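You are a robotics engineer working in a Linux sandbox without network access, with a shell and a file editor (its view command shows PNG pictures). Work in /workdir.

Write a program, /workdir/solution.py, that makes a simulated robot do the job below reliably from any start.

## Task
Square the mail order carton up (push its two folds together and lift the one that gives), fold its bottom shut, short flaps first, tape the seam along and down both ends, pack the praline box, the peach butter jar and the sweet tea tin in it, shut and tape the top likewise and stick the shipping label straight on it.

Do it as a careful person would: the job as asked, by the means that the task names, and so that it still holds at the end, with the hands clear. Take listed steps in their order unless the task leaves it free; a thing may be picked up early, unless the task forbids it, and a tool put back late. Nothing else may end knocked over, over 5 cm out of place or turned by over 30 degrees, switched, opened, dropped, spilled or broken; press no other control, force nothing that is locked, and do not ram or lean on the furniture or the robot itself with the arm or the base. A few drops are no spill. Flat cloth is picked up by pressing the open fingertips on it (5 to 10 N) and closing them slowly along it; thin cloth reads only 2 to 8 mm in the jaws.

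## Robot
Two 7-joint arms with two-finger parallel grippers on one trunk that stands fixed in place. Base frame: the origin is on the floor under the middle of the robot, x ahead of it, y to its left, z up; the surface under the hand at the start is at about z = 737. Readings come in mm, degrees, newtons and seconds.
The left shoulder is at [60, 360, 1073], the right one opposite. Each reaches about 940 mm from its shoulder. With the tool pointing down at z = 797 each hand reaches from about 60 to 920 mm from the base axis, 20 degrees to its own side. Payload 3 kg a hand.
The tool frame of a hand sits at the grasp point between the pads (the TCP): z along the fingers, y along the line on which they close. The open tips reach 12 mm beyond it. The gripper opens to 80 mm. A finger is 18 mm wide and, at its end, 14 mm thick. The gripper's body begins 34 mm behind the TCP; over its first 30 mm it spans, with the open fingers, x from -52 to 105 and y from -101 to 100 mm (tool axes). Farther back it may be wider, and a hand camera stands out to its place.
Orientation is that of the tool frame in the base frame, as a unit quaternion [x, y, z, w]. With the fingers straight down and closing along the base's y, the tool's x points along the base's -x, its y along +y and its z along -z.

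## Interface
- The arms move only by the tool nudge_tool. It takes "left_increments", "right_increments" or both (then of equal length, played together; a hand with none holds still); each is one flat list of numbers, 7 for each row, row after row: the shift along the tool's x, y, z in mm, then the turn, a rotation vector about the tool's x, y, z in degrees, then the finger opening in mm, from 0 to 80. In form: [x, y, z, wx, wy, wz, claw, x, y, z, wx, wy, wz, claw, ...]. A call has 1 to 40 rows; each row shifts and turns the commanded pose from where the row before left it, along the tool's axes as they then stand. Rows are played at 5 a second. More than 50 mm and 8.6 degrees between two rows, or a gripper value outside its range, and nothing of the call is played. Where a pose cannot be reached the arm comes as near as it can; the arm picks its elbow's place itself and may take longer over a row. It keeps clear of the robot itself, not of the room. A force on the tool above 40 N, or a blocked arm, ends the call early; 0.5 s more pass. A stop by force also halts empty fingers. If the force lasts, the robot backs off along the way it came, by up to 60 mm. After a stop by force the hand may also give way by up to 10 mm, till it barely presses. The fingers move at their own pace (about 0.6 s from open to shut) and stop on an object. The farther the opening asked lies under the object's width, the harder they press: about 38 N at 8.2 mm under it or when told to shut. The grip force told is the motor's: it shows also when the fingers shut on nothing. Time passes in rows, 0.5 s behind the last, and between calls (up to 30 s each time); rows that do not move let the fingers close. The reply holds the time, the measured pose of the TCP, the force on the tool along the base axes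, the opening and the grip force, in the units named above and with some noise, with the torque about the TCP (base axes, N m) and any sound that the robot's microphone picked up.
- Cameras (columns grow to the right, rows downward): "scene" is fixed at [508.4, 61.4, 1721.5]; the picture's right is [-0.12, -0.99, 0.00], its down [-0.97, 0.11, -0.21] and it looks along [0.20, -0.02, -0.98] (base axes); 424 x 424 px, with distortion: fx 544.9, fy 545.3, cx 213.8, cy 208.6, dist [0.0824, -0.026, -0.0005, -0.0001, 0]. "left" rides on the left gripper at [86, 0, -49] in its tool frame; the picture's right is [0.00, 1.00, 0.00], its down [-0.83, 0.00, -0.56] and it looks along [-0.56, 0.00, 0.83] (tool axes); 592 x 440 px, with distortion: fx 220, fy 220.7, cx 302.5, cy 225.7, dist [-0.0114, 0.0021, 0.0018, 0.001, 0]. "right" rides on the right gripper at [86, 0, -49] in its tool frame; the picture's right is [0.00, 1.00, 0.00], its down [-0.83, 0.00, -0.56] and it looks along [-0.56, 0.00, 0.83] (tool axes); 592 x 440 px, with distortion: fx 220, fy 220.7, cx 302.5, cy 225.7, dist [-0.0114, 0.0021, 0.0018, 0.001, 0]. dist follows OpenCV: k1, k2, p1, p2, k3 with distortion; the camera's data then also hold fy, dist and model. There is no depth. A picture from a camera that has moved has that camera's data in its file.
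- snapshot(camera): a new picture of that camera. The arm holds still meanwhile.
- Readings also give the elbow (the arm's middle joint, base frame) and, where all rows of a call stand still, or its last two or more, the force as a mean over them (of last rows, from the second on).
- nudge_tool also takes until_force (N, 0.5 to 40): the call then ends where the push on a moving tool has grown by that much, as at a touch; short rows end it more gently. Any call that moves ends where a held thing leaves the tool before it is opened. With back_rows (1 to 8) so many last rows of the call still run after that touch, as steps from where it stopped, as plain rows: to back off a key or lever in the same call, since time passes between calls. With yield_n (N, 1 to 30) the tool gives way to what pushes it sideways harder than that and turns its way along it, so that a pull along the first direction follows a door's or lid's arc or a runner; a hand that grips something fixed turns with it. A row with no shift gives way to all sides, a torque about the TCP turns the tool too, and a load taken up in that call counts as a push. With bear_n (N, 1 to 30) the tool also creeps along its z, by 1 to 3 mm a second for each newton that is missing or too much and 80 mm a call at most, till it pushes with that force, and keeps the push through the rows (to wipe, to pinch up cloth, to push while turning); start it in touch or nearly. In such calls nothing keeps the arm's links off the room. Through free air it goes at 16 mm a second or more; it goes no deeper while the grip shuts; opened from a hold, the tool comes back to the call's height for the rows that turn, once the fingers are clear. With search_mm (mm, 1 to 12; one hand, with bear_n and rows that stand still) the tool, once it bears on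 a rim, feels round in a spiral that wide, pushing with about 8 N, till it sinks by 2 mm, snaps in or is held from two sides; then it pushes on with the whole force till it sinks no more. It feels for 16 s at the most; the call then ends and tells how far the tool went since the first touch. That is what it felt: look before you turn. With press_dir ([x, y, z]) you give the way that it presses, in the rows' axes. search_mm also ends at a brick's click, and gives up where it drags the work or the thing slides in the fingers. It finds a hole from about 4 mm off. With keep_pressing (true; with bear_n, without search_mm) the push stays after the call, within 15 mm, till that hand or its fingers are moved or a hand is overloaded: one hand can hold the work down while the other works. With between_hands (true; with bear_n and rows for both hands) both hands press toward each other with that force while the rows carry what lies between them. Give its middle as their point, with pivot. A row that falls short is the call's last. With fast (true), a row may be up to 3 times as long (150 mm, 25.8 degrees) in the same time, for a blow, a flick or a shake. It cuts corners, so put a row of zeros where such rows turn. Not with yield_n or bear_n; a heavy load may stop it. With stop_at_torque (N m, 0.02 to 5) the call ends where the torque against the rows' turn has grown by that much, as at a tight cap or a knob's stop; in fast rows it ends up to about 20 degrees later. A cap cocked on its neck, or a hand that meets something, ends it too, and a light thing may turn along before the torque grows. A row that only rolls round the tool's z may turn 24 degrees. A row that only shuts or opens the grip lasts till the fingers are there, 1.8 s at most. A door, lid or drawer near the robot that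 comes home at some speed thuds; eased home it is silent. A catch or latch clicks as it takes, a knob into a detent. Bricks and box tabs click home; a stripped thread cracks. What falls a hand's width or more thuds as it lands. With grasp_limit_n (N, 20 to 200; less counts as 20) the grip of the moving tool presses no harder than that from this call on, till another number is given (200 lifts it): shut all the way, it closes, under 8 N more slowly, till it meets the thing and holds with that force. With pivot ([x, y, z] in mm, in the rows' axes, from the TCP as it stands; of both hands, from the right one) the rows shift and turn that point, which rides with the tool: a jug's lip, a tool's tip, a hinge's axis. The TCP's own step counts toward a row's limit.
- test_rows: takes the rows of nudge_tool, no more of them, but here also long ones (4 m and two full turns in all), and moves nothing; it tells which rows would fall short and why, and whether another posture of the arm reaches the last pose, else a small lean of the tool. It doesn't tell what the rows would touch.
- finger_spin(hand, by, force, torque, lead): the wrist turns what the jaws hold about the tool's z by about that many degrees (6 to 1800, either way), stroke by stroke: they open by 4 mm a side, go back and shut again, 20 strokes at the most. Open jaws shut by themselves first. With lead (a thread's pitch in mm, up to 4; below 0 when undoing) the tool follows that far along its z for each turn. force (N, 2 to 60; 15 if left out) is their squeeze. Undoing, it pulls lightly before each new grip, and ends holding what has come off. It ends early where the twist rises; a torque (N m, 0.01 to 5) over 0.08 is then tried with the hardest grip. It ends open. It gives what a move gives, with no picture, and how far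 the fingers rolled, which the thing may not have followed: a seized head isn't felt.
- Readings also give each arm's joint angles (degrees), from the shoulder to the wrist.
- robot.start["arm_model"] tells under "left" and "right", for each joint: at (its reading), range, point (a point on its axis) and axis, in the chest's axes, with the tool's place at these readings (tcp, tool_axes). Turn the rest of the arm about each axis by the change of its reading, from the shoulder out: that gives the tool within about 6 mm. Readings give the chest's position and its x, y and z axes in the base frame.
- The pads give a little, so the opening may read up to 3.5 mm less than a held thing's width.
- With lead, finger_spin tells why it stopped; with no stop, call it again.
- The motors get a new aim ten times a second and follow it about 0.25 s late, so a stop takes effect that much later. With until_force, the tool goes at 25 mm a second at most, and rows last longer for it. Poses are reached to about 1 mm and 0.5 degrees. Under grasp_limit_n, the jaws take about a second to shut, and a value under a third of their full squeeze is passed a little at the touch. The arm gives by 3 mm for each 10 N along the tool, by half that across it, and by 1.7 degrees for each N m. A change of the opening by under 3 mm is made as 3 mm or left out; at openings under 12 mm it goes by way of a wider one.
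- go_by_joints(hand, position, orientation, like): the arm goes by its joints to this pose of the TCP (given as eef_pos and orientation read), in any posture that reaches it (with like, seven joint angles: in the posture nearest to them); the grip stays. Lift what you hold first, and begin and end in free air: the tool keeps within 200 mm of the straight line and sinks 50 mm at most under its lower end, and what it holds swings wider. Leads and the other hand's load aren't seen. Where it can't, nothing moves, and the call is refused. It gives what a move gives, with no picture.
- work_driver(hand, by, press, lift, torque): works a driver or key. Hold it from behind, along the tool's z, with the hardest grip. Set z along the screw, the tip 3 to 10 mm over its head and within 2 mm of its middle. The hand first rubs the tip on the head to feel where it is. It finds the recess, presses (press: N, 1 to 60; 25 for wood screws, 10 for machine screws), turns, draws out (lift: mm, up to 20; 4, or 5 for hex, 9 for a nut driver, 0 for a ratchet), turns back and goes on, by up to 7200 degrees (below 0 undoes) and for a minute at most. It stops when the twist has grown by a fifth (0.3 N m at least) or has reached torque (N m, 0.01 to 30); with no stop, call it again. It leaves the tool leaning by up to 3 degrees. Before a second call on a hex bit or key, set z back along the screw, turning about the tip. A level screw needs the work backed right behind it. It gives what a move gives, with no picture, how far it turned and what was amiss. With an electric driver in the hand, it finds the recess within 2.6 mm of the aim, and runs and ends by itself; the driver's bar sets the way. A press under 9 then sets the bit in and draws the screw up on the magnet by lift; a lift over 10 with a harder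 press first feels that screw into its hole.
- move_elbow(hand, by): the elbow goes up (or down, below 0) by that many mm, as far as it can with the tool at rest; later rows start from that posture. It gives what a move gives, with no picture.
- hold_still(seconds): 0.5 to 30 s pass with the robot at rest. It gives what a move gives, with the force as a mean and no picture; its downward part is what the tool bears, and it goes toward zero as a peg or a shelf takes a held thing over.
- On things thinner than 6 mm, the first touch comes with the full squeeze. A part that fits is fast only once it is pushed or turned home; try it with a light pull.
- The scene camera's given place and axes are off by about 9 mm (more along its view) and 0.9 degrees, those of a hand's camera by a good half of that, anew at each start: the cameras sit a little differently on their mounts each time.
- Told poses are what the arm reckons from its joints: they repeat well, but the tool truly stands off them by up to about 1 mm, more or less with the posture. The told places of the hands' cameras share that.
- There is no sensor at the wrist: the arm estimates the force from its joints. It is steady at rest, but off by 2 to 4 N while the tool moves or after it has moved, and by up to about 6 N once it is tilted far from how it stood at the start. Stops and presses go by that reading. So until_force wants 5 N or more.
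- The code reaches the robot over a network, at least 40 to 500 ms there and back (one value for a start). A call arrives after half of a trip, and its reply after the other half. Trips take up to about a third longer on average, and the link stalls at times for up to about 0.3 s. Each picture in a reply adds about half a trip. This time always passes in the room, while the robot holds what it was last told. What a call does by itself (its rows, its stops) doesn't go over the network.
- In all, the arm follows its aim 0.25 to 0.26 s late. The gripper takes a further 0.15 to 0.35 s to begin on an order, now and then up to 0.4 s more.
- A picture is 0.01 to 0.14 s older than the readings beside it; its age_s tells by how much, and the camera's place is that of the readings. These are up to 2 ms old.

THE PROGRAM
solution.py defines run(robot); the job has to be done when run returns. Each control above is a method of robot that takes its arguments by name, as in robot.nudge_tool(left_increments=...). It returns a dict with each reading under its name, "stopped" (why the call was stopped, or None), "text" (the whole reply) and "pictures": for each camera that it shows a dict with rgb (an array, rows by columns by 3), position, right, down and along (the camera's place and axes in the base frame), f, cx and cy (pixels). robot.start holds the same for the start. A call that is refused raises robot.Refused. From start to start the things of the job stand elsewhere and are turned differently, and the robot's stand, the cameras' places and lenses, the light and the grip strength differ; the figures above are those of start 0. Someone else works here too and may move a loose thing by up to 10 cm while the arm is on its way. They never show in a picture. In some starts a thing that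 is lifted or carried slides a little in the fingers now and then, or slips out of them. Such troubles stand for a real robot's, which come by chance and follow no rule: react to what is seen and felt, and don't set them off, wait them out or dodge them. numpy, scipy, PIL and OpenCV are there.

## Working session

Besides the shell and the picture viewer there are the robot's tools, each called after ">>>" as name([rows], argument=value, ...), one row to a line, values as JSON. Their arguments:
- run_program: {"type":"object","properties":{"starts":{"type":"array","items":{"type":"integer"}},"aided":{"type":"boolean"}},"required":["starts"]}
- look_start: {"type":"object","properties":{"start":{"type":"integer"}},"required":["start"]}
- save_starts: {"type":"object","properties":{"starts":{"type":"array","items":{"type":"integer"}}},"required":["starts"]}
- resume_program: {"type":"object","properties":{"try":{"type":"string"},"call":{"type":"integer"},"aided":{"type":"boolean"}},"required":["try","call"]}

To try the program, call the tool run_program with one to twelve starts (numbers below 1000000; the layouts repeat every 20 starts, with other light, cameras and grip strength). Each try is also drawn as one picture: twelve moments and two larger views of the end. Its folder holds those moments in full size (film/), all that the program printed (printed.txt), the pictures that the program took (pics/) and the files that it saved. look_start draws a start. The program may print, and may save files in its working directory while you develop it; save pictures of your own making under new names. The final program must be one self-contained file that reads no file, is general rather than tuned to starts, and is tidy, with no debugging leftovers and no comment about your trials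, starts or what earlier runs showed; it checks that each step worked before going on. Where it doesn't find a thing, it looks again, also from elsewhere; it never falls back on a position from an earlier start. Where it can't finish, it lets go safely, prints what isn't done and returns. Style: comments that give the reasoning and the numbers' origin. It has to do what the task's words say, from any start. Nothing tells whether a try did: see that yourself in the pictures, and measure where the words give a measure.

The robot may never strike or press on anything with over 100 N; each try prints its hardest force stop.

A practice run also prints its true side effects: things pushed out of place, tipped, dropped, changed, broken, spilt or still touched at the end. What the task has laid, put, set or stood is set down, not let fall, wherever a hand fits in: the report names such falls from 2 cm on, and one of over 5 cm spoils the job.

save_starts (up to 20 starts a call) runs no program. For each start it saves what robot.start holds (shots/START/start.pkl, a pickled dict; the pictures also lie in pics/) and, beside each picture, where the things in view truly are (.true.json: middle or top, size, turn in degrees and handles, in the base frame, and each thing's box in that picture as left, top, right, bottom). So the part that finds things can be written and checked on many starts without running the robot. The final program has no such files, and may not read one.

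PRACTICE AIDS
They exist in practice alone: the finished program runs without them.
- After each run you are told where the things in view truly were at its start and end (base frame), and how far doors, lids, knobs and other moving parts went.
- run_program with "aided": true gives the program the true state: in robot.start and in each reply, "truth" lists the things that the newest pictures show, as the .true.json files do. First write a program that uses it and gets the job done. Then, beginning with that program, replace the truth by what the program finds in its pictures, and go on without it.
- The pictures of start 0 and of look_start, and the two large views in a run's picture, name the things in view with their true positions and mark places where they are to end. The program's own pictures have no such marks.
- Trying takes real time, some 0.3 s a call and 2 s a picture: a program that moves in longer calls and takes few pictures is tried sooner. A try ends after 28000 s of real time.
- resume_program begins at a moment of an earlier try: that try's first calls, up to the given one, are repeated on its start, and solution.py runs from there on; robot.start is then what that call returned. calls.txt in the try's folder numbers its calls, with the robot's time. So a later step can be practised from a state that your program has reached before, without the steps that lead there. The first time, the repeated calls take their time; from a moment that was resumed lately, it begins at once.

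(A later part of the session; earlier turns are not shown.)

>>> run_program(starts=[250,251,252,253,254,255,256,257,258,259])

```text
start 250: the program ran to its end; ended at 1017 s after 541 calls; force stops 0; side effects: none; picture: runs/111_start250/film.png
truly, at the start (base frame, mm): mail order carton middle [674.0, -92.0, 748.0], turned -72.0 degrees; praline box middle [744.0, 168.0, 766.0], turned 96.0 degrees; mail order carton inside top [632.0, -106.0, 819.0], turned -72.0 degrees; peach butter jar middle [615.0, -374.0, 779.0], turned -83.0 degrees; sweet tea tin middle [658.0, 138.0, 779.0], turned -104.0 degrees; shipping label middle [845.0, 151.0, 821.0], turned -103.0 degrees; mail order carton back bottom flap middle [636.0, -252.0, 756.0], turned to 0.0 degrees (shut 90.0, open 0.0); mail order carton front bottom flap middle [592.0, -119.0, 748.0], turned to 0.0 degrees (shut 90.0, open 0.0); mail order carton left bottom flap middle [586.0, -89.0, 754.0], turned to 0.0 degrees (shut 90.0, open 0.0); mail order carton back wall middle [718.0, -225.0, 756.0], turned to 178.0 degrees (shut 90.0, open 0.0); mail order carton left wall middle [665.0, -63.0, 754.0], turned to 2.0 degrees (shut 90.0, open 0.0); mail order carton back top flap middle [800.0, -198.0, 756.0], turned to 0.0 degrees (shut 90.0, open 0.0); mail order carton front top flap middle [756.0, -65.0, 748.0], turned to 0.0 degrees (shut 90.0, open 0.0); mail order carton left top flap middle [743.0, -38.0, 754.0], turned to 0.0 degrees (shut 90.0, open 0.0); red tape gun middle [699.0, -491.0, 775.0], turned 6.0 degrees; label feeder middle [875.0, 144.0, 783.0], turned -103.0 degrees
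truly, at the end (base frame, mm): mail order carton middle [623.0, -125.0, 798.0], turned 173.0 degrees; shipping label middle [627.0, -86.0, 851.0], turned -97.0 degrees; mail order carton front top flap middle [628.0, -90.0, 849.0], turned to 90.2 degrees (shut 90.0, open 0.0); mail order carton back top flap middle [636.0, -18.0, 849.0], turned to 90.3 degrees (shut 90.0, open 0.0); mail order carton right top flap middle [566.0, -46.0, 845.0], turned to 89.9 degrees (shut 90.0, open 0.0); mail order carton back wall middle [640.0, 18.0, 798.0], turned to 90.2 degrees (shut 90.0, open 0.0); mail order carton left top flap middle [697.0, -61.0, 845.0], turned to 89.9 degrees (shut 90.0, open 0.0); mail order carton right wall middle [530.0, -42.0, 798.0], turned to 89.8 degrees (shut 90.0, open 0.0); mail order carton left wall middle [733.0, -65.0, 798.0], turned to 89.8 degrees (shut 90.0, open 0.0); label feeder middle [875.0, 144.0, 783.0], turned -103.0 degrees; red tape gun middle [700.0, -489.0, 775.0], turned 6.0 degrees
truly, parts that move: mail order carton back bottom flap turns from 90 (shut) to 0 (open) degrees: 0 at the start, -2.3 to 90.4 on the way, 90 at the end; mail order carton front bottom flap turns from 90 (shut) to 0 (open) degrees: 0 at the start, -0.9 to 90.3 on the way, 90 at the end; mail order carton left bottom flap turns from 90 (shut) to 0 (open) degrees: 0 at the start, 0 to 101.7 on the way, 89.7 at the end; mail order carton back wall turns from 90 (shut) to 0 (open) degrees: 178 at the start, 45 to 178 on the way, 90.2 at the end; mail order carton left wall turns from 90 (shut) to 0 (open) degrees: 2 at the start, 2 to 135 on the way, 89.8 at the end; mail order carton back top flap turns from 90 (shut) to 0 (open) degrees: 0 at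 the start, -115.7 to 90.5 on the way, 90.3 at the end; mail order carton front top flap turns from 90 (shut) to 0 (open) degrees: 0 at the start, -116.3 to 90.3 on the way, 90.2 at the end; mail order carton left top flap turns from 90 (shut) to 0 (open) degrees: 0 at the start, -8.4 to 100.5 on the way, 89.9 at the end
The parcel is packed, taped and labelled.

start 251: the program ran to its end; ended at 1241 s after 640 calls; force stops 0; side effects: none; picture: runs/111_start251/film.png
truly, at the start (base frame, mm): mail order carton middle [681.0, 27.0, 746.0], turned -93.0 degrees; praline box middle [756.0, 266.0, 765.0], turned 66.0 degrees; mail order carton inside top [636.0, 30.0, 818.0], turned -93.0 degrees; peach butter jar middle [665.0, -250.0, 778.0], turned -52.0 degrees; sweet tea tin middle [643.0, 231.0, 778.0], turned 11.0 degrees; shipping label middle [870.0, 201.0, 820.0], turned -121.0 degrees; mail order carton back bottom flap middle [586.0, -107.0, 755.0], turned to 0.0 degrees (shut 90.0, open 0.0); mail order carton back wall middle [673.0, -112.0, 755.0], turned to 178.0 degrees (shut 90.0, open 0.0); mail order carton back top flap middle [759.0, -117.0, 755.0], turned to 0.0 degrees (shut 90.0, open 0.0); mail order carton front bottom flap middle [595.0, 32.0, 746.0], turned to 0.0 degrees (shut 90.0, open 0.0); mail order carton left bottom flap middle [600.0, 62.0, 753.0], turned to 0.0 degrees (shut 90.0, open 0.0); mail order carton left wall middle [683.0, 57.0, 753.0], turned to 2.0 degrees (shut 90.0, open 0.0); red tape gun middle [760.0, -377.0, 774.0], turned 7.0 degrees; mail order carton front top flap middle [767.0, 22.0, 746.0], turned to 0.0 degrees (shut 90.0, open 0.0); mail order carton left top flap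 middle [765.0, 52.0, 753.0], turned to 0.0 degrees (shut 90.0, open 0.0)
truly, at the end (base frame, mm): mail order carton middle [651.0, -77.0, 797.0], turned 174.0 degrees; shipping label middle [654.0, -37.0, 850.0], turned -96.0 degrees; mail order carton front top flap middle [654.0, -41.0, 847.0], turned to 90.2 degrees (shut 90.0, open 0.0); mail order carton back top flap middle [661.0, 31.0, 847.0], turned to 90.2 degrees (shut 90.0, open 0.0); mail order carton right top flap middle [592.0, 1.0, 844.0], turned to 89.9 degrees (shut 90.0, open 0.0); mail order carton back wall middle [665.0, 66.0, 797.0], turned to 90.2 degrees (shut 90.0, open 0.0); mail order carton left top flap middle [724.0, -12.0, 844.0], turned to 89.9 degrees (shut 90.0, open 0.0); mail order carton right wall middle [557.0, 5.0, 797.0], turned to 89.8 degrees (shut 90.0, open 0.0); mail order carton left wall middle [759.0, -16.0, 797.0], turned to 89.8 degrees (shut 90.0, open 0.0); label feeder middle [897.0, 185.0, 782.0], turned -121.0 degrees; red tape gun middle [761.0, -375.0, 774.0], turned 8.0 degrees
truly, parts that move: mail order carton back bottom flap turns from 90 (shut) to 0 (open) degrees: 0 at the start, -1.5 to 90.3 on the way, 90 at the end; mail order carton back wall turns from 90 (shut) to 0 (open) degrees: 178 at the start, 45 to 178 on the way, 90.2 at the end; mail order carton back top flap turns from 90 (shut) to 0 (open) degrees: 0 at the start, -115.7 to 90.5 on the way, 90.2 at the end; mail order carton front bottom flap turns from 90 (shut) to 0 (open) degrees: 0 at the start, -0.7 to 90.3 on the way, 90 at the end; mail order carton left bottom flap turns from 90 (shut) to 0 (open) degrees: 0 at the start, 0 to 101.9 on the way, 89.7 at the end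; mail order carton left wall turns from 90 (shut) to 0 (open) degrees: 2 at the start, 2 to 135 on the way, 89.8 at the end; mail order carton front top flap turns from 90 (shut) to 0 (open) degrees: 0 at the start, -117.4 to 90.3 on the way, 90.2 at the end; mail order carton left top flap turns from 90 (shut) to 0 (open) degrees: 0 at the start, -7.7 to 101 on the way, 89.9 at the end
Trying to pack the goods: it has slipped out of the right hand.
The parcel is packed, taped and labelled.

start 252: the program ran to its end; ended at 1209 s after 545 calls; force stops 0; side effects: none; picture: runs/111_start252/film.png
truly, at the start (base frame, mm): mail order carton middle [716.0, -35.0, 738.0], turned -86.0 degrees; praline box middle [690.0, 268.0, 756.0], turned 178.0 degrees; mail order carton inside top [671.0, -38.0, 810.0], turned -86.0 degrees; peach butter jar middle [651.0, -360.0, 769.0], turned -76.0 degrees; sweet tea tin middle [652.0, 171.0, 770.0], turned -172.0 degrees; shipping label middle [812.0, 176.0, 811.0], turned -86.0 degrees; mail order carton back bottom flap middle [638.0, -180.0, 747.0], turned to 0.0 degrees (shut 90.0, open 0.0); mail order carton right bottom flap middle [644.0, -210.0, 740.0], turned to -0.0 degrees (shut 90.0, open 0.0); mail order carton back wall middle [724.0, -175.0, 747.0], turned to 178.0 degrees (shut 90.0, open 0.0); mail order carton front bottom flap middle [629.0, -41.0, 738.0], turned to 0.0 degrees (shut 90.0, open 0.0); mail order carton right wall middle [726.0, -205.0, 740.0], turned to 2.0 degrees (shut 90.0, open 0.0); label feeder middle [843.0, 178.0, 774.0], turned -86.0 degrees; mail order carton left bottom flap middle [631.0, -10.0, 744.0], turned to 0.0 degrees (shut 90.0,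 open 0.0); mail order carton left wall middle [714.0, -5.0, 744.0], turned to 2.0 degrees (shut 90.0, open 0.0)
truly, at the end (base frame, mm): mail order carton middle [658.0, -102.0, 788.0], turned -175.0 degrees; shipping label middle [656.0, -67.0, 841.0], turned -85.0 degrees; mail order carton back top flap middle [649.0, 6.0, 839.0], turned to 90.2 degrees (shut 90.0, open 0.0); mail order carton front top flap middle [655.0, -67.0, 839.0], turned to 90.2 degrees (shut 90.0, open 0.0); mail order carton right top flap middle [586.0, -36.0, 835.0], turned to 89.9 degrees (shut 90.0, open 0.0); mail order carton back wall middle [646.0, 41.0, 789.0], turned to 90.2 degrees (shut 90.0, open 0.0); mail order carton left top flap middle [718.0, -25.0, 835.0], turned to 89.9 degrees (shut 90.0, open 0.0); mail order carton right wall middle [550.0, -39.0, 788.0], turned to 89.8 degrees (shut 90.0, open 0.0); mail order carton left wall middle [754.0, -22.0, 789.0], turned to 89.8 degrees (shut 90.0, open 0.0); label feeder middle [843.0, 178.0, 774.0], turned -86.0 degrees; red tape gun middle [794.0, -415.0, 765.0], turned 14.0 degrees
truly, parts that move: mail order carton back bottom flap turns from 90 (shut) to 0 (open) degrees: 0 at the start, -1.6 to 90.3 on the way, 90 at the end; mail order carton right bottom flap turns from 90 (shut) to 0 (open) degrees: -0 at the start, -0 to 99.6 on the way, 89.7 at the end; mail order carton back wall turns from 90 (shut) to 0 (open) degrees: 178 at the start, 45 to 178 on the way, 90.2 at the end; mail order carton front bottom flap turns from 90 (shut) to 0 (open) degrees: 0 at the start, -1 to 90.3 on the way, 90 at the end; mail order carton right wall turns from 90 (shut) to 0 (open) degrees: 2 at the start, 2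 to 135 on the way, 89.8 at the end; mail order carton left bottom flap turns from 90 (shut) to 0 (open) degrees: 0 at the start, 0 to 100.8 on the way, 89.7 at the end; mail order carton left wall turns from 90 (shut) to 0 (open) degrees: 2 at the start, 2 to 135 on the way, 89.8 at the end; mail order carton right top flap turns from 90 (shut) to 0 (open) degrees: -0 at the start, -97.3 to 106.1 on the way, 89.9 at the end
The parcel is packed, taped and labelled.

start 253: the program ran to its end; ended at 1222 s after 609 calls; force stops 0; side effects: none; picture: runs/111_start253/film.png
truly, at the start (base frame, mm): mail order carton middle [726.0, 58.0, 733.0], turned -94.0 degrees; praline box middle [707.0, 234.0, 751.0], turned 137.0 degrees; mail order carton inside top [681.0, 61.0, 804.0], turned -94.0 degrees; peach butter jar middle [619.0, -255.0, 764.0], turned -84.0 degrees; sweet tea tin middle [666.0, 349.0, 764.0], turned -101.0 degrees; shipping label middle [849.0, 255.0, 806.0], turned -94.0 degrees; mail order carton back bottom flap middle [630.0, -75.0, 741.0], turned to 0.0 degrees (shut 90.0, open 0.0); mail order carton back wall middle [716.0, -81.0, 741.0], turned to 178.0 degrees (shut 90.0, open 0.0); mail order carton left bottom flap middle [645.0, 94.0, 739.0], turned to 0.0 degrees (shut 90.0, open 0.0); mail order carton front bottom flap middle [640.0, 64.0, 733.0], turned to 0.0 degrees (shut 90.0, open 0.0); mail order carton left wall middle [728.0, 88.0, 739.0], turned to 2.0 degrees (shut 90.0, open 0.0); mail order carton back top flap middle [802.0, -87.0, 741.0], turned to 0.0 degrees (shut 90.0, open 0.0); label feeder middle [880.0, 253.0, 768.0], turned -94.0 degrees; red tape gun middle [753.0, -331.0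, 760.0], turned 6.0 degrees; mail order carton left top flap middle [810.0, 83.0, 739.0], turned to 0.0 degrees (shut 90.0, open 0.0); mail order carton front top flap middle [812.0, 52.0, 733.0], turned to 0.0 degrees (shut 90.0, open 0.0)
truly, at the end (base frame, mm): mail order carton middle [664.0, -39.0, 783.0], turned 173.0 degrees; shipping label middle [663.0, 1.0, 836.0], turned -97.0 degrees; mail order carton front top flap middle [668.0, -4.0, 834.0], turned to 90.2 degrees (shut 90.0, open 0.0); mail order carton back top flap middle [677.0, 68.0, 834.0], turned to 90.2 degrees (shut 90.0, open 0.0); mail order carton right top flap middle [607.0, 40.0, 830.0], turned to 89.9 degrees (shut 90.0, open 0.0); mail order carton left top flap middle [738.0, 24.0, 830.0], turned to 89.9 degrees (shut 90.0, open 0.0); mail order carton back wall middle [681.0, 103.0, 783.0], turned to 90.3 degrees (shut 90.0, open 0.0); mail order carton right wall middle [571.0, 45.0, 783.0], turned to 89.7 degrees (shut 90.0, open 0.0); mail order carton left wall middle [774.0, 19.0, 783.0], turned to 89.7 degrees (shut 90.0, open 0.0); label feeder middle [880.0, 253.0, 768.0], turned -94.0 degrees; red tape gun middle [752.0, -328.0, 760.0], turned 6.0 degrees
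truly, parts that move: mail order carton back bottom flap turns from 90 (shut) to 0 (open) degrees: 0 at the start, -1.6 to 90.3 on the way, 90 at the end; mail order carton back wall turns from 90 (shut) to 0 (open) degrees: 178 at the start, 45 to 178 on the way, 90.3 at the end; mail order carton left bottom flap turns from 90 (shut) to 0 (open) degrees: 0 at the start, 0 to 101.7 on the way, 89.7 at the end; mail order carton front bottom flap turns from 90 (shut) to 0 (open) degrees: 0 at the start, -1.3 to 90.3 on the way, 90 at the end; mail order carton left wall turns from 90 (shut) to 0 (open) degrees: 2 at the start, 2 to 135 on the way, 89.7 at the end; mail order carton back top flap turns from 90 (shut) to 0 (open) degrees: 0 at the start, -115.1 to 90.5 on the way, 90.2 at the end; mail order carton left top flap turns from 90 (shut) to 0 (open) degrees: 0 at the start, -8.2 to 100.5 on the way, 89.9 at the end; mail order carton front top flap turns from 90 (shut) to 0 (open) degrees: 0 at the start, -116.7 to 90.3 on the way, 90.2 at the end
Trying to make room for the carton: it has slipped out of the left hand.
The parcel is packed, taped and labelled.

start 254: the program ran to its end; ended at 1124 s after 547 calls; force stops 0; side effects: none; picture: runs/111_start254/film.png
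truly, at the start (base frame, mm): mail order carton middle [703.0, -62.0, 751.0], turned -75.0 degrees; praline box middle [714.0, 126.0, 769.0], turned -34.0 degrees; mail order carton inside top [660.0, -73.0, 823.0], turned -75.0 degrees; peach butter jar middle [614.0, -316.0, 782.0], turned -82.0 degrees; sweet tea tin middle [607.0, 182.0, 783.0], turned 131.0 degrees; shipping label middle [858.0, 197.0, 824.0], turned -122.0 degrees; mail order carton back bottom flap middle [656.0, -219.0, 760.0], turned to 0.0 degrees (shut 90.0, open 0.0); mail order carton front bottom flap middle [620.0, -84.0, 751.0], turned to 0.0 degrees (shut 90.0, open 0.0); mail order carton left bottom flap middle [616.0, -54.0, 757.0], turned to 0.0 degrees (shut 90.0, open 0.0); mail order carton back wall middle [739.0, -197.0, 760.0], turned to 178.0 degrees (shut 90.0, open 0.0); mail order carton left wall middle [696.0, -33.0, 757.0], turned to 2.0 degrees (shut 90.0, open 0.0)
truly, at the end (base frame, mm): mail order carton middle [643.0, -117.0, 801.0], turned 172.0 degrees; shipping label middle [642.0, -78.0, 854.0], turned -97.0 degrees; mail order carton front top flap middle [647.0, -82.0, 852.0], turned to 90.3 degrees (shut 90.0, open 0.0); mail order carton back top flap middle [657.0, -10.0, 852.0], turned to 90.2 degrees (shut 90.0, open 0.0); mail order carton right top flap middle [587.0, -37.0, 848.0], turned to 89.9 degrees (shut 90.0, open 0.0); mail order carton back wall middle [662.0, 25.0, 802.0], turned to 90.1 degrees (shut 90.0, open 0.0); mail order carton left top flap middle [718.0, -55.0, 848.0], turned to 89.9 degrees (shut 90.0, open 0.0); mail order carton right wall middle [551.0, -32.0, 801.0], turned to 89.9 degrees (shut 90.0, open 0.0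); mail order carton left wall middle [753.0, -60.0, 802.0], turned to 89.9 degrees (shut 90.0, open 0.0); label feeder middle [884.0, 181.0, 787.0], turned -122.0 degrees; red tape gun middle [703.0, -464.0, 778.0], turned 0.0 degrees
truly, parts that move: mail order carton back bottom flap turns from 90 (shut) to 0 (open) degrees: 0 at the start, -2.2 to 90.3 on the way, 90 at the end; mail order carton front bottom flap turns from 90 (shut) to 0 (open) degrees: 0 at the start, -1 to 90.3 on the way, 90 at the end; mail order carton left bottom flap turns from 90 (shut) to 0 (open) degrees: 0 at the start, 0 to 100.4 on the way, 89.7 at the end; mail order carton back wall turns from 90 (shut) to 0 (open) degrees: 178 at the start, 45.8 to 178 on the way, 90.1 at the end; mail order carton left wall turns from 90 (shut) to 0 (open) degrees: 2 at the start, 2 to 134.2 on the way, 89.9 at the end; mail order carton left top flap turns from 90 (shut) to 0 (open) degrees: 0 at the start, -9.8 to 100.5 on the way, 89.9 at the end; mail order carton back top flap turns from 90 (shut) to 0 (open) degrees: 0 at the start, -114.6 to 90.4 on the way, 90.2 at the end; mail order carton front top flap turns from 90 (shut) to 0 (open) degrees: 0 at the start, -115.1 to 90.3 on the way, 90.3 at the end
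The parcel is packed, taped and labelled.

start 255: the program ran to its end; ended at 1156 s after 535 calls; force stops 0; side effects: none; picture: runs/111_start255/film.png
truly, at the start (base frame, mm): mail order carton middle [741.0, 34.0, 745.0], turned -94.0 degrees; praline box middle [756.0, 222.0, 763.0], turned 118.0 degrees; mail order carton inside top [697.0, 37.0, 816.0], turned -94.0 degrees; peach butter jar middle [735.0, -243.0, 776.0], turned -81.0 degrees; sweet tea tin middle [748.0, 338.0, 776.0], turned -155.0 degrees; shipping label middle [847.0, 235.0, 818.0], turned -89.0 degrees; mail order carton back bottom flap middle [646.0, -100.0, 754.0], turned to 0.0 degrees (shut 90.0, open 0.0); mail order carton back wall middle [732.0, -105.0, 754.0], turned to 178.0 degrees (shut 90.0, open 0.0); mail order carton left bottom flap middle [661.0, 69.0, 751.0], turned to 0.0 degrees (shut 90.0, open 0.0); label feeder middle [878.0, 235.0, 780.0], turned -89.0 degrees; mail order carton front bottom flap middle [655.0, 40.0, 745.0], turned to 0.0 degrees (shut 90.0, open 0.0); mail order carton left wall middle [743.0, 64.0, 751.0], turned to 2.0 degrees (shut 90.0, open 0.0)
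truly, at the end (base frame, mm): mail order carton middle [700.0, -76.0, 795.0], turned 171.0 degrees; shipping label middle [704.0, -38.0, 848.0], turned -99.0 degrees; mail order carton front top flap middle [706.0, -40.0, 846.0], turned to 90.2 degrees (shut 90.0, open 0.0); mail order carton back top flap middle [716.0, 31.0, 846.0], turned to 90.2 degrees (shut 90.0, open 0.0); mail order carton right top flap middle [645.0, 5.0, 842.0], turned to 89.9 degrees (shut 90.0, open 0.0); mail order carton left top flap middle [776.0, -15.0, 842.0], turned to 89.9 degrees (shut 90.0, open 0.0); mail order carton back wall middle [721.0, 66.0, 795.0], turned to 90.3 degrees (shut 90.0, open 0.0); mail order carton right wall middle [610.0, 11.0, 795.0], turned to 89.7 degrees (shut 90.0, open 0.0); mail order carton left wall middle [812.0, -20.0, 795.0], turned to 89.7 degrees (shut 90.0, open 0.0); label feeder middle [878.0, 235.0, 780.0], turned -89.0 degrees; red tape gun middle [907.0, -358.0, 772.0], turned 9.0 degrees
truly, parts that move: mail order carton back bottom flap turns from 90 (shut) to 0 (open) degrees: 0 at the start, -1.6 to 90.3 on the way, 90 at the end; mail order carton back wall turns from 90 (shut) to 0 (open) degrees: 178 at the start, 45 to 178 on the way, 90.3 at the end; mail order carton left bottom flap turns from 90 (shut) to 0 (open) degrees: 0 at the start, 0 to 99.7 on the way, 89.7 at the end; mail order carton front bottom flap turns from 90 (shut) to 0 (open) degrees: 0 at the start, -1.3 to 90.3 on the way, 90 at the end; mail order carton left wall turns from 90 (shut) to 0 (open) degrees: 2 at the start, 2 to 135 on the way, 89.7 at the end; mail order carton left top flap turns from 90 (shut) to 0 (open) degrees: 0 at the start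, -8.3 to 99.2 on the way, 89.9 at the end; mail order carton right bottom flap turns from 90 (shut) to 0 (open) degrees: -0 at the start, -0 to 98.1 on the way, 89.7 at the end; mail order carton back top flap turns from 90 (shut) to 0 (open) degrees: 0 at the start, -113.8 to 90.4 on the way, 90.2 at the end
The parcel is packed, taped and labelled.

start 256: the program ran to its end; ended at 1171 s after 561 calls; force stops 0; side effects: none; picture: runs/111_start256/film.png
truly, at the start (base frame, mm): mail order carton middle [703.0, -126.0, 747.0], turned -77.0 degrees; praline box middle [720.0, 155.0, 765.0], turned -20.0 degrees; mail order carton inside top [659.0, -135.0, 819.0], turned -77.0 degrees; peach butter jar middle [678.0, -417.0, 778.0], turned -68.0 degrees; sweet tea tin middle [720.0, 43.0, 779.0], turned -114.0 degrees; shipping label middle [912.0, 72.0, 820.0], turned -64.0 degrees; mail order carton back bottom flap middle [649.0, -281.0, 756.0], turned to 0.0 degrees (shut 90.0, open 0.0); mail order carton back wall middle [733.0, -262.0, 756.0], turned to 178.0 degrees (shut 90.0, open 0.0); mail order carton front bottom flap middle [619.0, -144.0, 747.0], turned to 0.0 degrees (shut 90.0, open 0.0); mail order carton left wall middle [696.0, -96.0, 753.0], turned to 2.0 degrees (shut 90.0, open 0.0); mail order carton left bottom flap middle [616.0, -114.0, 753.0], turned to 0.0 degrees (shut 90.0, open 0.0); mail order carton left top flap middle [777.0, -78.0, 753.0], turned to 0.0 degrees (shut 90.0, open 0.0); red tape gun middle [734.0, -556.0, 774.0], turned -5.0 degrees; mail order carton back top flap middle [818.0, -243.0, 756.0], turned to 0.0 degrees (shut 90.0, open 0.0); mail order carton front top flap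 middle [787.0, -107.0, 747.0], turned to 0.0 degrees (shut 90.0, open 0.0); label feeder middle [940.0, 85.0, 783.0], turned -64.0 degrees
truly, at the end (base frame, mm): mail order carton middle [690.0, -235.0, 798.0], turned 175.0 degrees; shipping label middle [690.0, -195.0, 851.0], turned -94.0 degrees; mail order carton front top flap middle [693.0, -199.0, 848.0], turned to 90.2 degrees (shut 90.0, open 0.0); mail order carton back top flap middle [699.0, -127.0, 848.0], turned to 90.2 degrees (shut 90.0, open 0.0); mail order carton right top flap middle [630.0, -158.0, 845.0], turned to 89.9 degrees (shut 90.0, open 0.0); mail order carton back wall middle [701.0, -92.0, 798.0], turned to 90.2 degrees (shut 90.0, open 0.0); mail order carton left top flap middle [762.0, -168.0, 845.0], turned to 89.9 degrees (shut 90.0, open 0.0); mail order carton right wall middle [594.0, -155.0, 798.0], turned to 89.8 degrees (shut 90.0, open 0.0); mail order carton left wall middle [797.0, -171.0, 798.0], turned to 89.8 degrees (shut 90.0, open 0.0); red tape gun middle [736.0, -554.0, 774.0], turned -5.0 degrees; label feeder middle [940.0, 85.0, 783.0], turned -64.0 degrees
truly, parts that move: mail order carton back bottom flap turns from 90 (shut) to 0 (open) degrees: 0 at the start, -2 to 90.3 on the way, 90 at the end; mail order carton back wall turns from 90 (shut) to 0 (open) degrees: 178 at the start, 45 to 178 on the way, 90.2 at the end; mail order carton front bottom flap turns from 90 (shut) to 0 (open) degrees: 0 at the start, -1 to 90.3 on the way, 90 at the end; mail order carton left wall turns from 90 (shut) to 0 (open) degrees: 2 at the start, 2 to 135 on the way, 89.8 at the end; mail order carton left bottom flap turns from 90 (shut) to 0 (open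) degrees: 0 at the start, 0 to 101.1 on the way, 89.7 at the end; mail order carton left top flap turns from 90 (shut) to 0 (open) degrees: 0 at the start, -10.5 to 99.8 on the way, 89.9 at the end; mail order carton back top flap turns from 90 (shut) to 0 (open) degrees: 0 at the start, -115.8 to 90.5 on the way, 90.2 at the end; mail order carton front top flap turns from 90 (shut) to 0 (open) degrees: 0 at the start, -115.1 to 90.3 on the way, 90.2 at the end
The parcel is packed, taped and labelled.

start 257: the program ran to its end; ended at 988 s after 513 calls; force stops 0; side effects: none; picture: runs/111_start257/film.png
truly, at the start (base frame, mm): mail order carton middle [698.0, -83.0, 741.0], turned -91.0 degrees; praline box middle [693.0, 197.0, 759.0], turned -124.0 degrees; mail order carton inside top [654.0, -82.0, 812.0], turned -91.0 degrees; peach butter jar middle [627.0, -370.0, 772.0], turned -78.0 degrees; sweet tea tin middle [593.0, 98.0, 772.0], turned -79.0 degrees; shipping label middle [837.0, 99.0, 814.0], turned -94.0 degrees; mail order carton back bottom flap middle [611.0, -222.0, 749.0], turned to 0.0 degrees (shut 90.0, open 0.0); mail order carton right bottom flap middle [614.0, -252.0, 743.0], turned to -0.0 degrees (shut 90.0, open 0.0); mail order carton back wall middle [697.0, -223.0, 749.0], turned to 178.0 degrees (shut 90.0, open 0.0); mail order carton right wall middle [697.0, -253.0, 743.0], turned to 2.0 degrees (shut 90.0, open 0.0); mail order carton front bottom flap middle [612.0, -82.0, 741.0], turned to 0.0 degrees (shut 90.0, open 0.0); mail order carton left bottom flap middle [616.0, -52.0, 747.0], turned to 0.0 degrees (shut 90.0, open 0.0); label feeder middle [868.0, 97.0, 776.0], turned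 -94.0 degrees; mail order carton left wall middle [699.0, -53.0, 747.0], turned to 2.0 degrees (shut 90.0, open 0.0); mail order carton back top flap middle [783.0, -224.0, 749.0], turned to 0.0 degrees (shut 90.0, open 0.0); mail order carton right top flap middle [779.0, -254.0, 743.0], turned to -0.0 degrees (shut 90.0, open 0.0)
truly, at the end (base frame, mm): mail order carton middle [647.0, -127.0, 791.0], turned 178.0 degrees; shipping label middle [645.0, -89.0, 844.0], turned -92.0 degrees; mail order carton back top flap middle [650.0, -19.0, 842.0], turned to 90.2 degrees (shut 90.0, open 0.0); mail order carton front top flap middle [648.0, -91.0, 842.0], turned to 90.3 degrees (shut 90.0, open 0.0); mail order carton right top flap middle [583.0, -53.0, 838.0], turned to 89.9 degrees (shut 90.0, open 0.0); mail order carton back wall middle [651.0, 17.0, 791.0], turned to 90.1 degrees (shut 90.0, open 0.0); mail order carton left top flap middle [715.0, -57.0, 838.0], turned to 89.9 degrees (shut 90.0, open 0.0); mail order carton right wall middle [547.0, -51.0, 791.0], turned to 89.9 degrees (shut 90.0, open 0.0); mail order carton left wall middle [751.0, -58.0, 791.0], turned to 89.9 degrees (shut 90.0, open 0.0); label feeder middle [868.0, 96.0, 776.0], turned -94.0 degrees; carton leaflet middle [927.0, -214.0, 871.0], turned -89.0 degrees; red tape gun middle [716.0, -500.0, 768.0], turned -5.0 degrees
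truly, parts that move: mail order carton back bottom flap turns from 90 (shut) to 0 (open) degrees: 0 at the start, -2.2 to 90.3 on the way, 90 at the end; mail order carton right bottom flap turns from 90 (shut) to 0 (open) degrees: -0 at the start, -0 to 100.3 on the way, 89.7 at the end; mail order carton back wall turns from 90 (shut) to 0 (open) degrees: 178 at the start, 45 to 178 on the way, 90.1 at the end; mail order carton right wall turns from 90 (shut) to 0 (open) degrees: 2 at the start, 2 to 135 on the way, 89.9 at the end; mail order carton front bottom flap turns from 90 (shut) to 0 (open) degrees: 0 at the start, -1.2 to 90.1 on the way, 90 at the end; mail order carton left bottom flap turns from 90 (shut) to 0 (open) degrees: 0 at the start, 0 to 100.5 on the way, 89.7 at the end; mail order carton left wall turns from 90 (shut) to 0 (open) degrees: 2 at the start, 2 to 135 on the way, 89.9 at the end; mail order carton back top flap turns from 90 (shut) to 0 (open) degrees: 0 at the start, -114.1 to 90.4 on the way, 90.2 at the end
The parcel is packed, taped and labelled.

start 258: the program ran to its end; ended at 1305 s after 736 calls; force stops 0; side effects: none; picture: runs/111_start258/film.png
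truly, at the start (base frame, mm): mail order carton middle [724.0, -72.0, 750.0], turned -82.0 degrees; praline box middle [696.0, 199.0, 768.0], turned 112.0 degrees; mail order carton inside top [680.0, -78.0, 822.0], turned -82.0 degrees; peach butter jar middle [605.0, -316.0, 781.0], turned -113.0 degrees; sweet tea tin middle [866.0, 63.0, 782.0], turned 40.0 degrees; shipping label middle [833.0, 190.0, 823.0], turned -104.0 degrees; label feeder middle [863.0, 183.0, 786.0], turned -104.0 degrees; mail order carton back bottom flap middle [659.0, -223.0, 759.0], turned to 0.0 degrees (shut 90.0, open 0.0); mail order carton front bottom flap middle [638.0, -84.0, 750.0], turned to 0.0 degrees (shut 90.0, open 0.0); mail order carton left bottom flap middle [638.0, -54.0, 756.0], turned to 0.0 degrees (shut 90.0, open 0.0); mail order carton left wall middle [719.0, -42.0, 756.0], turned to 2.0 degrees (shut 90.0, open 0.0); mail order carton left top flap middle [801.0, -30.0, 756.0], turned to 0.0 degrees (shut 90.0, open 0.0); mail order carton back wall middle [744.0, -210.0, 759.0], turned to 178.0 degrees (shut 90.0, open 0.0); mail order carton front top flap middle [809.0, -59.0, 750.0], turned to 0.0 degrees (shut 90.0, open 0.0)
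truly, at the end (base frame, mm): mail order carton middle [642.0, -102.0, 801.0], turned 175.0 degrees; shipping label middle [642.0, -61.0, 853.0], turned -95.0 degrees; mail order carton front top flap middle [645.0, -66.0, 851.0], turned to 90.3 degrees (shut 90.0, open 0.0); mail order carton back top flap middle [652.0, 6.0, 851.0], turned to 90.3 degrees (shut 90.0, open 0.0); mail order carton right top flap middle [583.0, -24.0, 847.0], turned to 89.9 degrees (shut 90.0, open 0.0); mail order carton back wall middle [655.0, 42.0, 801.0], turned to 90.2 degrees (shut 90.0, open 0.0); mail order carton left top flap middle [714.0, -36.0, 847.0], turned to 89.9 degrees (shut 90.0, open 0.0); mail order carton right wall middle [547.0, -20.0, 801.0], turned to 89.8 degrees (shut 90.0, open 0.0); mail order carton left wall middle [750.0, -39.0, 801.0], turned to 89.8 degrees (shut 90.0, open 0.0); label feeder middle [863.0, 183.0, 786.0], turned -104.0 degrees; red tape gun middle [709.0, -413.0, 777.0], turned -5.0 degrees
truly, parts that move: mail order carton back bottom flap turns from 90 (shut) to 0 (open) degrees: 0 at the start, -2.1 to 90.3 on the way, 90 at the end; mail order carton front bottom flap turns from 90 (shut) to 0 (open) degrees: 0 at the start, -0.8 to 90.3 on the way, 90 at the end; mail order carton left bottom flap turns from 90 (shut) to 0 (open) degrees: 0 at the start, 0 to 101.5 on the way, 89.7 at the end; mail order carton left wall turns from 90 (shut) to 0 (open) degrees: 2 at the start, 2 to 135 on the way, 89.8 at the end; mail order carton left top flap turns from 90 (shut) to 0 (open) degrees: 0 at the start, -8.5 to 99.6 on the way, 89.9 at the end; mail order carton back wall turns from 90 (shut) to 0 (open) degrees: 178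 at the start, 45 to 178 on the way, 90.2 at the end; mail order carton front top flap turns from 90 (shut) to 0 (open) degrees: 0 at the start, -115.3 to 90.3 on the way, 90.3 at the end; mail order carton back top flap turns from 90 (shut) to 0 (open) degrees: 0 at the start, -113.9 to 90.5 on the way, 90.3 at the end
Trying to make room for the carton: it has slipped out of the right hand.
Trying to make room for the carton: it has slipped out of the right hand.
The parcel is packed, taped and labelled.

start 259: the program ran to its end; ended at 987 s after 525 calls; force stops 0; side effects: none; picture: runs/111_start259/film.png
truly, at the start (base frame, mm): mail order carton middle [694.0, -4.0, 741.0], turned -70.0 degrees; praline box middle [634.0, 291.0, 759.0], turned -114.0 degrees; mail order carton inside top [652.0, -19.0, 813.0], turned -70.0 degrees; peach butter jar middle [717.0, -314.0, 772.0], turned -81.0 degrees; sweet tea tin middle [651.0, 164.0, 773.0], turned 82.0 degrees; shipping label middle [827.0, 167.0, 814.0], turned -93.0 degrees; mail order carton back bottom flap middle [659.0, -165.0, 750.0], turned to 0.0 degrees (shut 90.0, open 0.0); mail order carton back wall middle [741.0, -136.0, 750.0], turned to 178.0 degrees (shut 90.0, open 0.0); mail order carton front bottom flap middle [612.0, -33.0, 741.0], turned to 0.0 degrees (shut 90.0, open 0.0); mail order carton left bottom flap middle [606.0, -3.0, 747.0], turned to 0.0 degrees (shut 90.0, open 0.0); label feeder middle [858.0, 165.0, 777.0], turned -93.0 degrees; mail order carton left wall middle [683.0, 25.0, 747.0], turned to 2.0 degrees (shut 90.0, open 0.0); mail order carton back top flap middle [822.0, -106.0, 750.0], turned to 0.0 degrees (shut 90.0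, open 0.0); mail order carton left top flap middle [761.0, 52.0, 747.0], turned to 0.0 degrees (shut 90.0, open 0.0)
truly, at the end (base frame, mm): mail order carton middle [656.0, -95.0, 792.0], turned -178.0 degrees; shipping label middle [652.0, -55.0, 844.0], turned -87.0 degrees; mail order carton back top flap middle [652.0, 13.0, 842.0], turned to 90.3 degrees (shut 90.0, open 0.0); mail order carton front top flap middle [655.0, -60.0, 842.0], turned to 90.2 degrees (shut 90.0, open 0.0); mail order carton right top flap middle [587.0, -26.0, 838.0], turned to 89.9 degrees (shut 90.0, open 0.0); mail order carton back wall middle [651.0, 48.0, 792.0], turned to 90.2 degrees (shut 90.0, open 0.0); mail order carton left top flap middle [720.0, -21.0, 838.0], turned to 89.9 degrees (shut 90.0, open 0.0); mail order carton right wall middle [552.0, -27.0, 792.0], turned to 89.8 degrees (shut 90.0, open 0.0); mail order carton left wall middle [755.0, -20.0, 792.0], turned to 89.8 degrees (shut 90.0, open 0.0); label feeder middle [858.0, 165.0, 777.0], turned -93.0 degrees; red tape gun middle [802.0, -440.0, 768.0], turned -1.0 degrees
truly, parts that move: mail order carton back bottom flap turns from 90 (shut) to 0 (open) degrees: 0 at the start, -1.4 to 90.3 on the way, 90 at the end; mail order carton back wall turns from 90 (shut) to 0 (open) degrees: 178 at the start, 47 to 178 on the way, 90.2 at the end; mail order carton front bottom flap turns from 90 (shut) to 0 (open) degrees: 0 at the start, -1.5 to 90.3 on the way, 90 at the end; mail order carton left bottom flap turns from 90 (shut) to 0 (open) degrees: 0 at the start, 0 to 100.7 on the way, 89.7 at the end; mail order carton left wall turns from 90 (shut) to 0 (open) degrees: 2 at the start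, 2 to 133 on the way, 89.8 at the end; mail order carton back top flap turns from 90 (shut) to 0 (open) degrees: 0 at the start, -116.6 to 90.5 on the way, 90.3 at the end; mail order carton left top flap turns from 90 (shut) to 0 (open) degrees: 0 at the start, -9.4 to 101.6 on the way, 89.9 at the end; mail order carton front top flap turns from 90 (shut) to 0 (open) degrees: 0 at the start, -117.5 to 90.3 on the way, 90.2 at the end
The parcel is packed, taped and labelled.
```

```bash
cd /workdir && export OMP_NUM_THREADS=1 && cat tools/proof.py | head -40; python tools/proof.py 111 250 251 252 253 254 | head; cp tmp/a.png tmp/p1.png; python tools/proof.py 111 255 256 257 258 259 | head; cp tmp/a.png tmp/p2.png
```

```text
"""proof.py RUN [starts]: per start: bottom far, bottom near, packed, top far, top near, end"""
import sys,glob,json,numpy as np,cv2
from PIL import Image
rows=[]
for d in sorted(glob.glob(f'/workdir/runs/{sys.argv[1]}_*')):
    if sys.argv[2:] and d.split('start')[1] not in sys.argv[2:]: continue
    F=sorted(glob.glob(d+'/pics/*.png'))[3:]; J=[json.load(open(f[:-3]+'json')) for f in F]
    P=np.array([j['position'] for j in J]); A=np.array([j['along'] for j in J]); D=np.array([j['down'] for j in J])
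    near=[i for i in range(12,len(F)) if abs(A[i,2]+.707)<.012 and A[i,0]>.45]
    if len(near)<2: print(d,'no tape views'); continue
    far=lambda i:max((i-2,i-1),key=lambda k:P[k,0])
    hi=[i for i in near if P[i,2]>P[near[-1],2]+40]; b,t=hi[-1],near[-1]
    c=P[t]+260*A[t]+[60,0,0]
    pk=[i for i in range(b,t) if np.linalg.norm((P[i]-c)[:2])<150 and 130<P[i,2]-c[2]<230]
    def crop(i,p,r):
        im=np.array(Image.open(F[i]).convert('RGB')); j=J[i]; R=np.array([j['right'],j['down'],j['along']])
        z=(p-P[i]); L=np.linalg.norm(z); z/=L; x=-np.array(j['right']); x-=z*(x@z); x/=np.linalg.norm(x); y=np.cross(z,x)
        u,v=np.meshgrid(np.linspace(-r,r,250),np.linspace(-r*.76,r*.76,190)); q=(L*z+u[...,None]*x+v[...,None]*y)@R.T
        return cv2.remap(im,np.float32(q[...,0]/q[...,2]*j['f']+j['cx']),np.float32(q[...,1]/q[...,2]*j['f']+j['cy']),cv2.INTER_CUBIC)
    cb=P[b]+260*A[b]+[60,0,0]; e=P[-1]+360*A[-1]
    row=np.hstack([crop(far(b),cb+[80,0,-25],120),crop(b,cb+[-50,0,-25],150),crop(pk[-1],c-[0,0,40],140),crop(far(t),c+[80,0,-25],120),crop(t,c+[-50,0,-25],150),crop(len(F)-1,e,150)])
    cv2.putText(row,d.split('start')[1],(3,16),0,.6,(255,255,0),2); rows.append(row)
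Image.fromarray(np.vstack(rows)).save('/workdir/tmp/a.png')
```

View /workdir/tmp/p1.png

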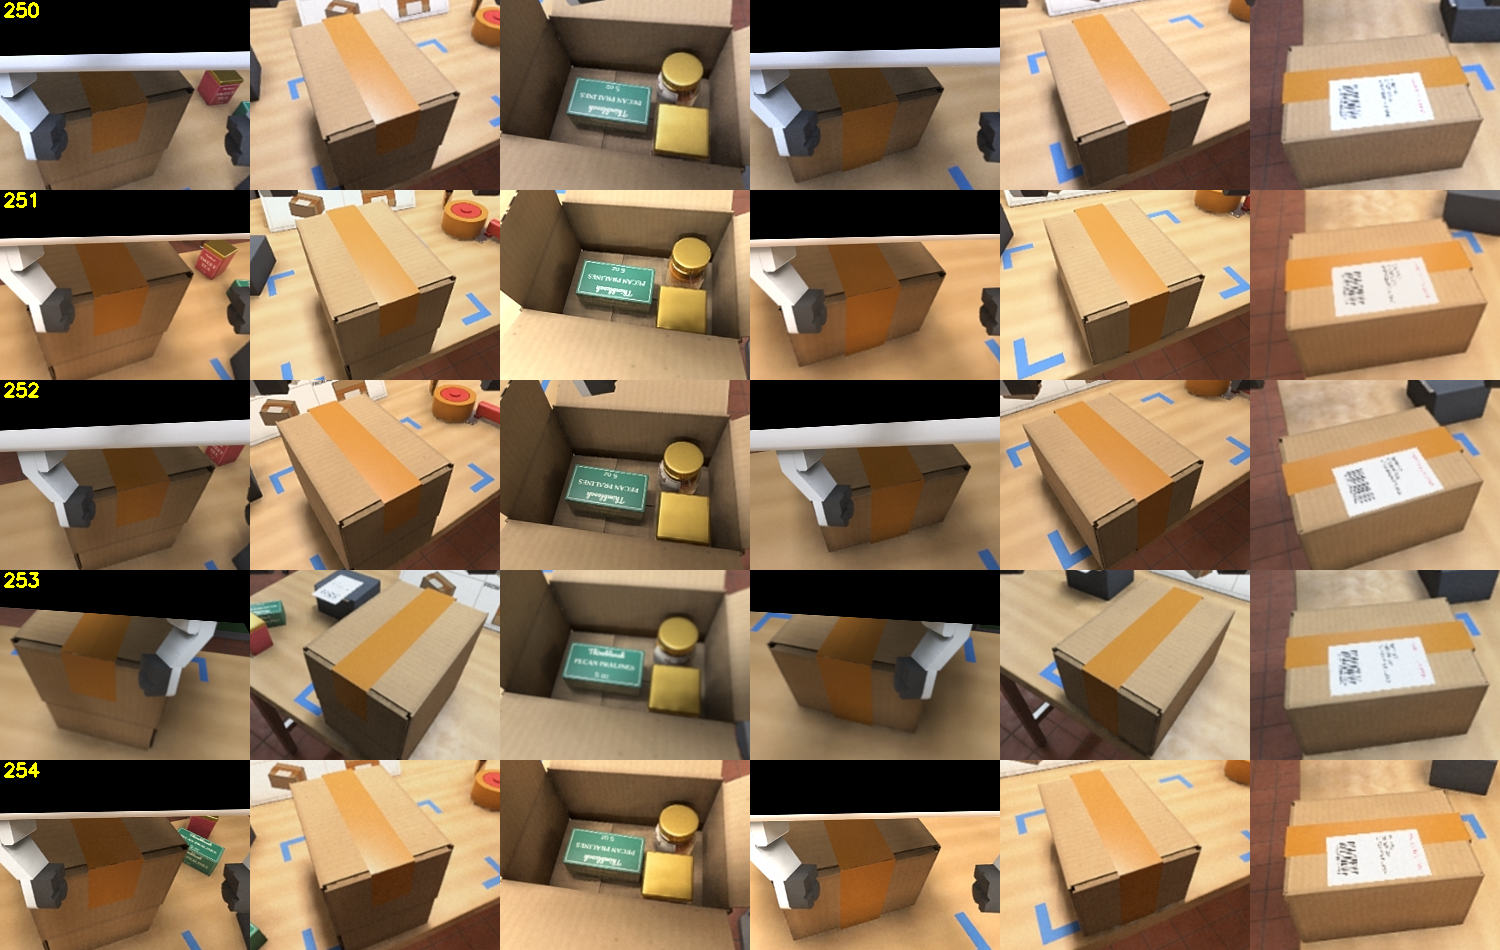

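View /workdir/tmp/p2.png

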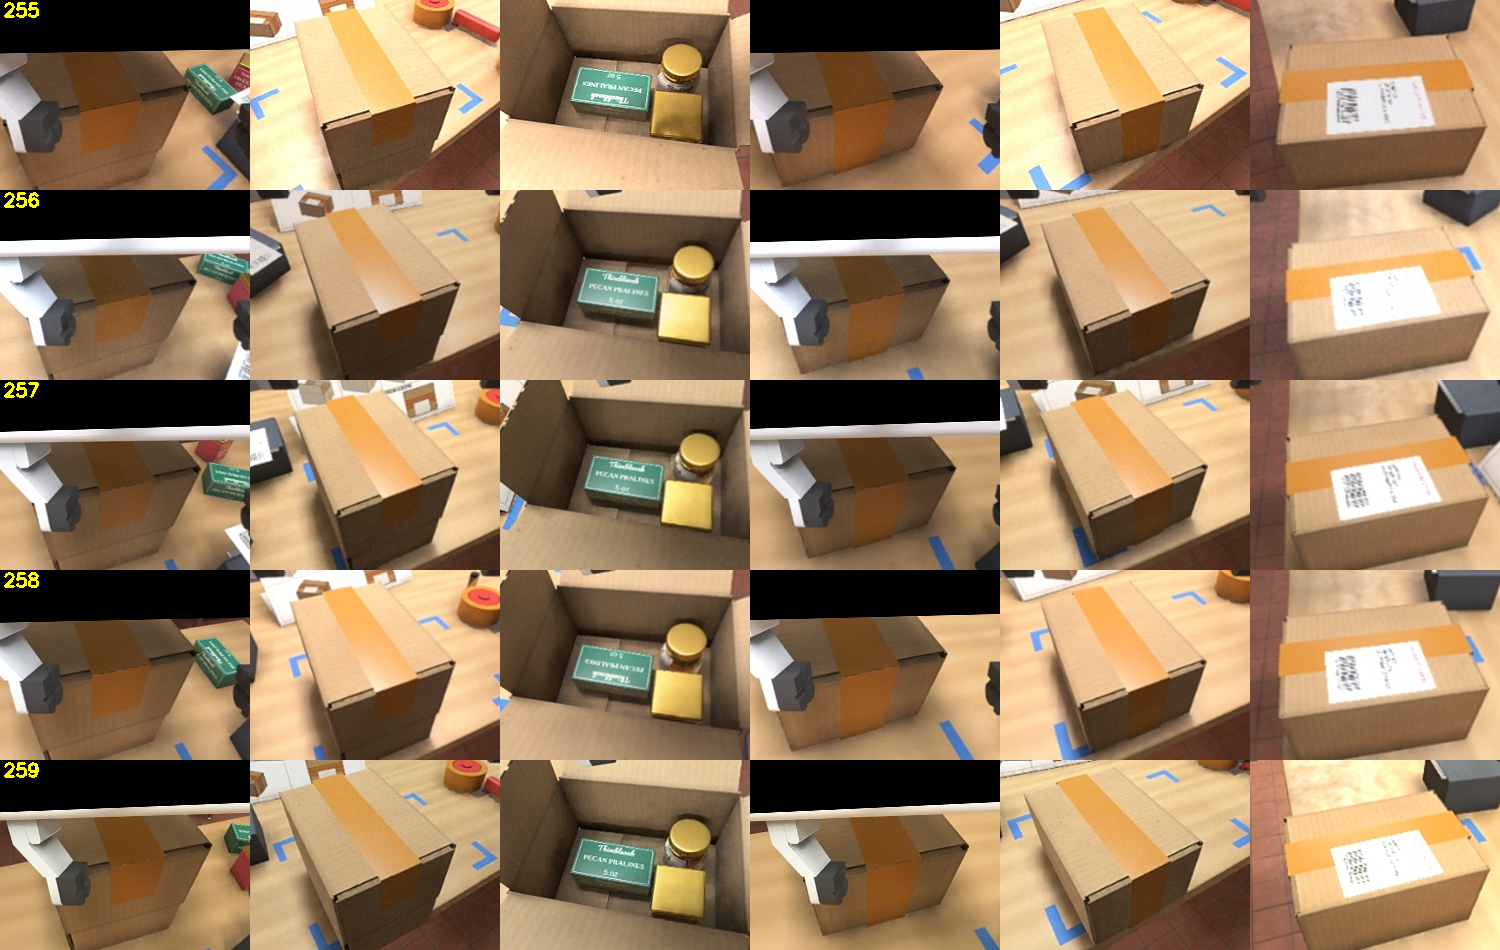

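```bash
cd /workdir && cmp solution.py tmp/final_111.py && grep -nEi "trial|earlier run|start [0-9]|layout|debug|truth|pickle|open\(|todo|practice" solution.py | head; sed -n 1,32p solution.py
```

```text
"""Put up a flat mail order carton, tape its bottom, pack three goods, tape its top and label it.

Seeing. Only the hand cameras are used: they get close, and they are calibrated against each
other at the outset. Each thing is found by fitting its outline to the pictures' edges. The
"support" of a fit runs from 0 (clutter) to 1 (every edge shows sharply); each least support in
the code is a half to two thirds of what that thing scores in plain view.

Pressing. The force reading is off by up to 6 N, but the arms are springs of about 1.8 N a mm.
So a push is given as the depth by which a pose lies inside the work, and is felt as the lag
of the hand behind that pose.

Numbers. Those of the hand and the arm come from the robot's description and its arm model,
those of the things from calibrated pictures. Every pose is laid out from these, in the frame
of a thing as it was last seen. Poses named "halfway" only lead a hand round the carton and
set which way its wrist turns. The number after a path is its pace in mm a row: 2 to 5 in
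contact, 10 to 20 near things, more in free air.

Each step checks its result. After a mishap the hands let go safely, the table is looked at
anew and the step is done again; if that does not help, run() says what is left undone.
"""
import contextlib
import functools
import itertools
import re
from collections import namedtuple

import cv2
import numpy as np
from scipy.optimize import least_squares, minimize
from scipy.spatial.transform import Rotation

# ======================================================================================
```

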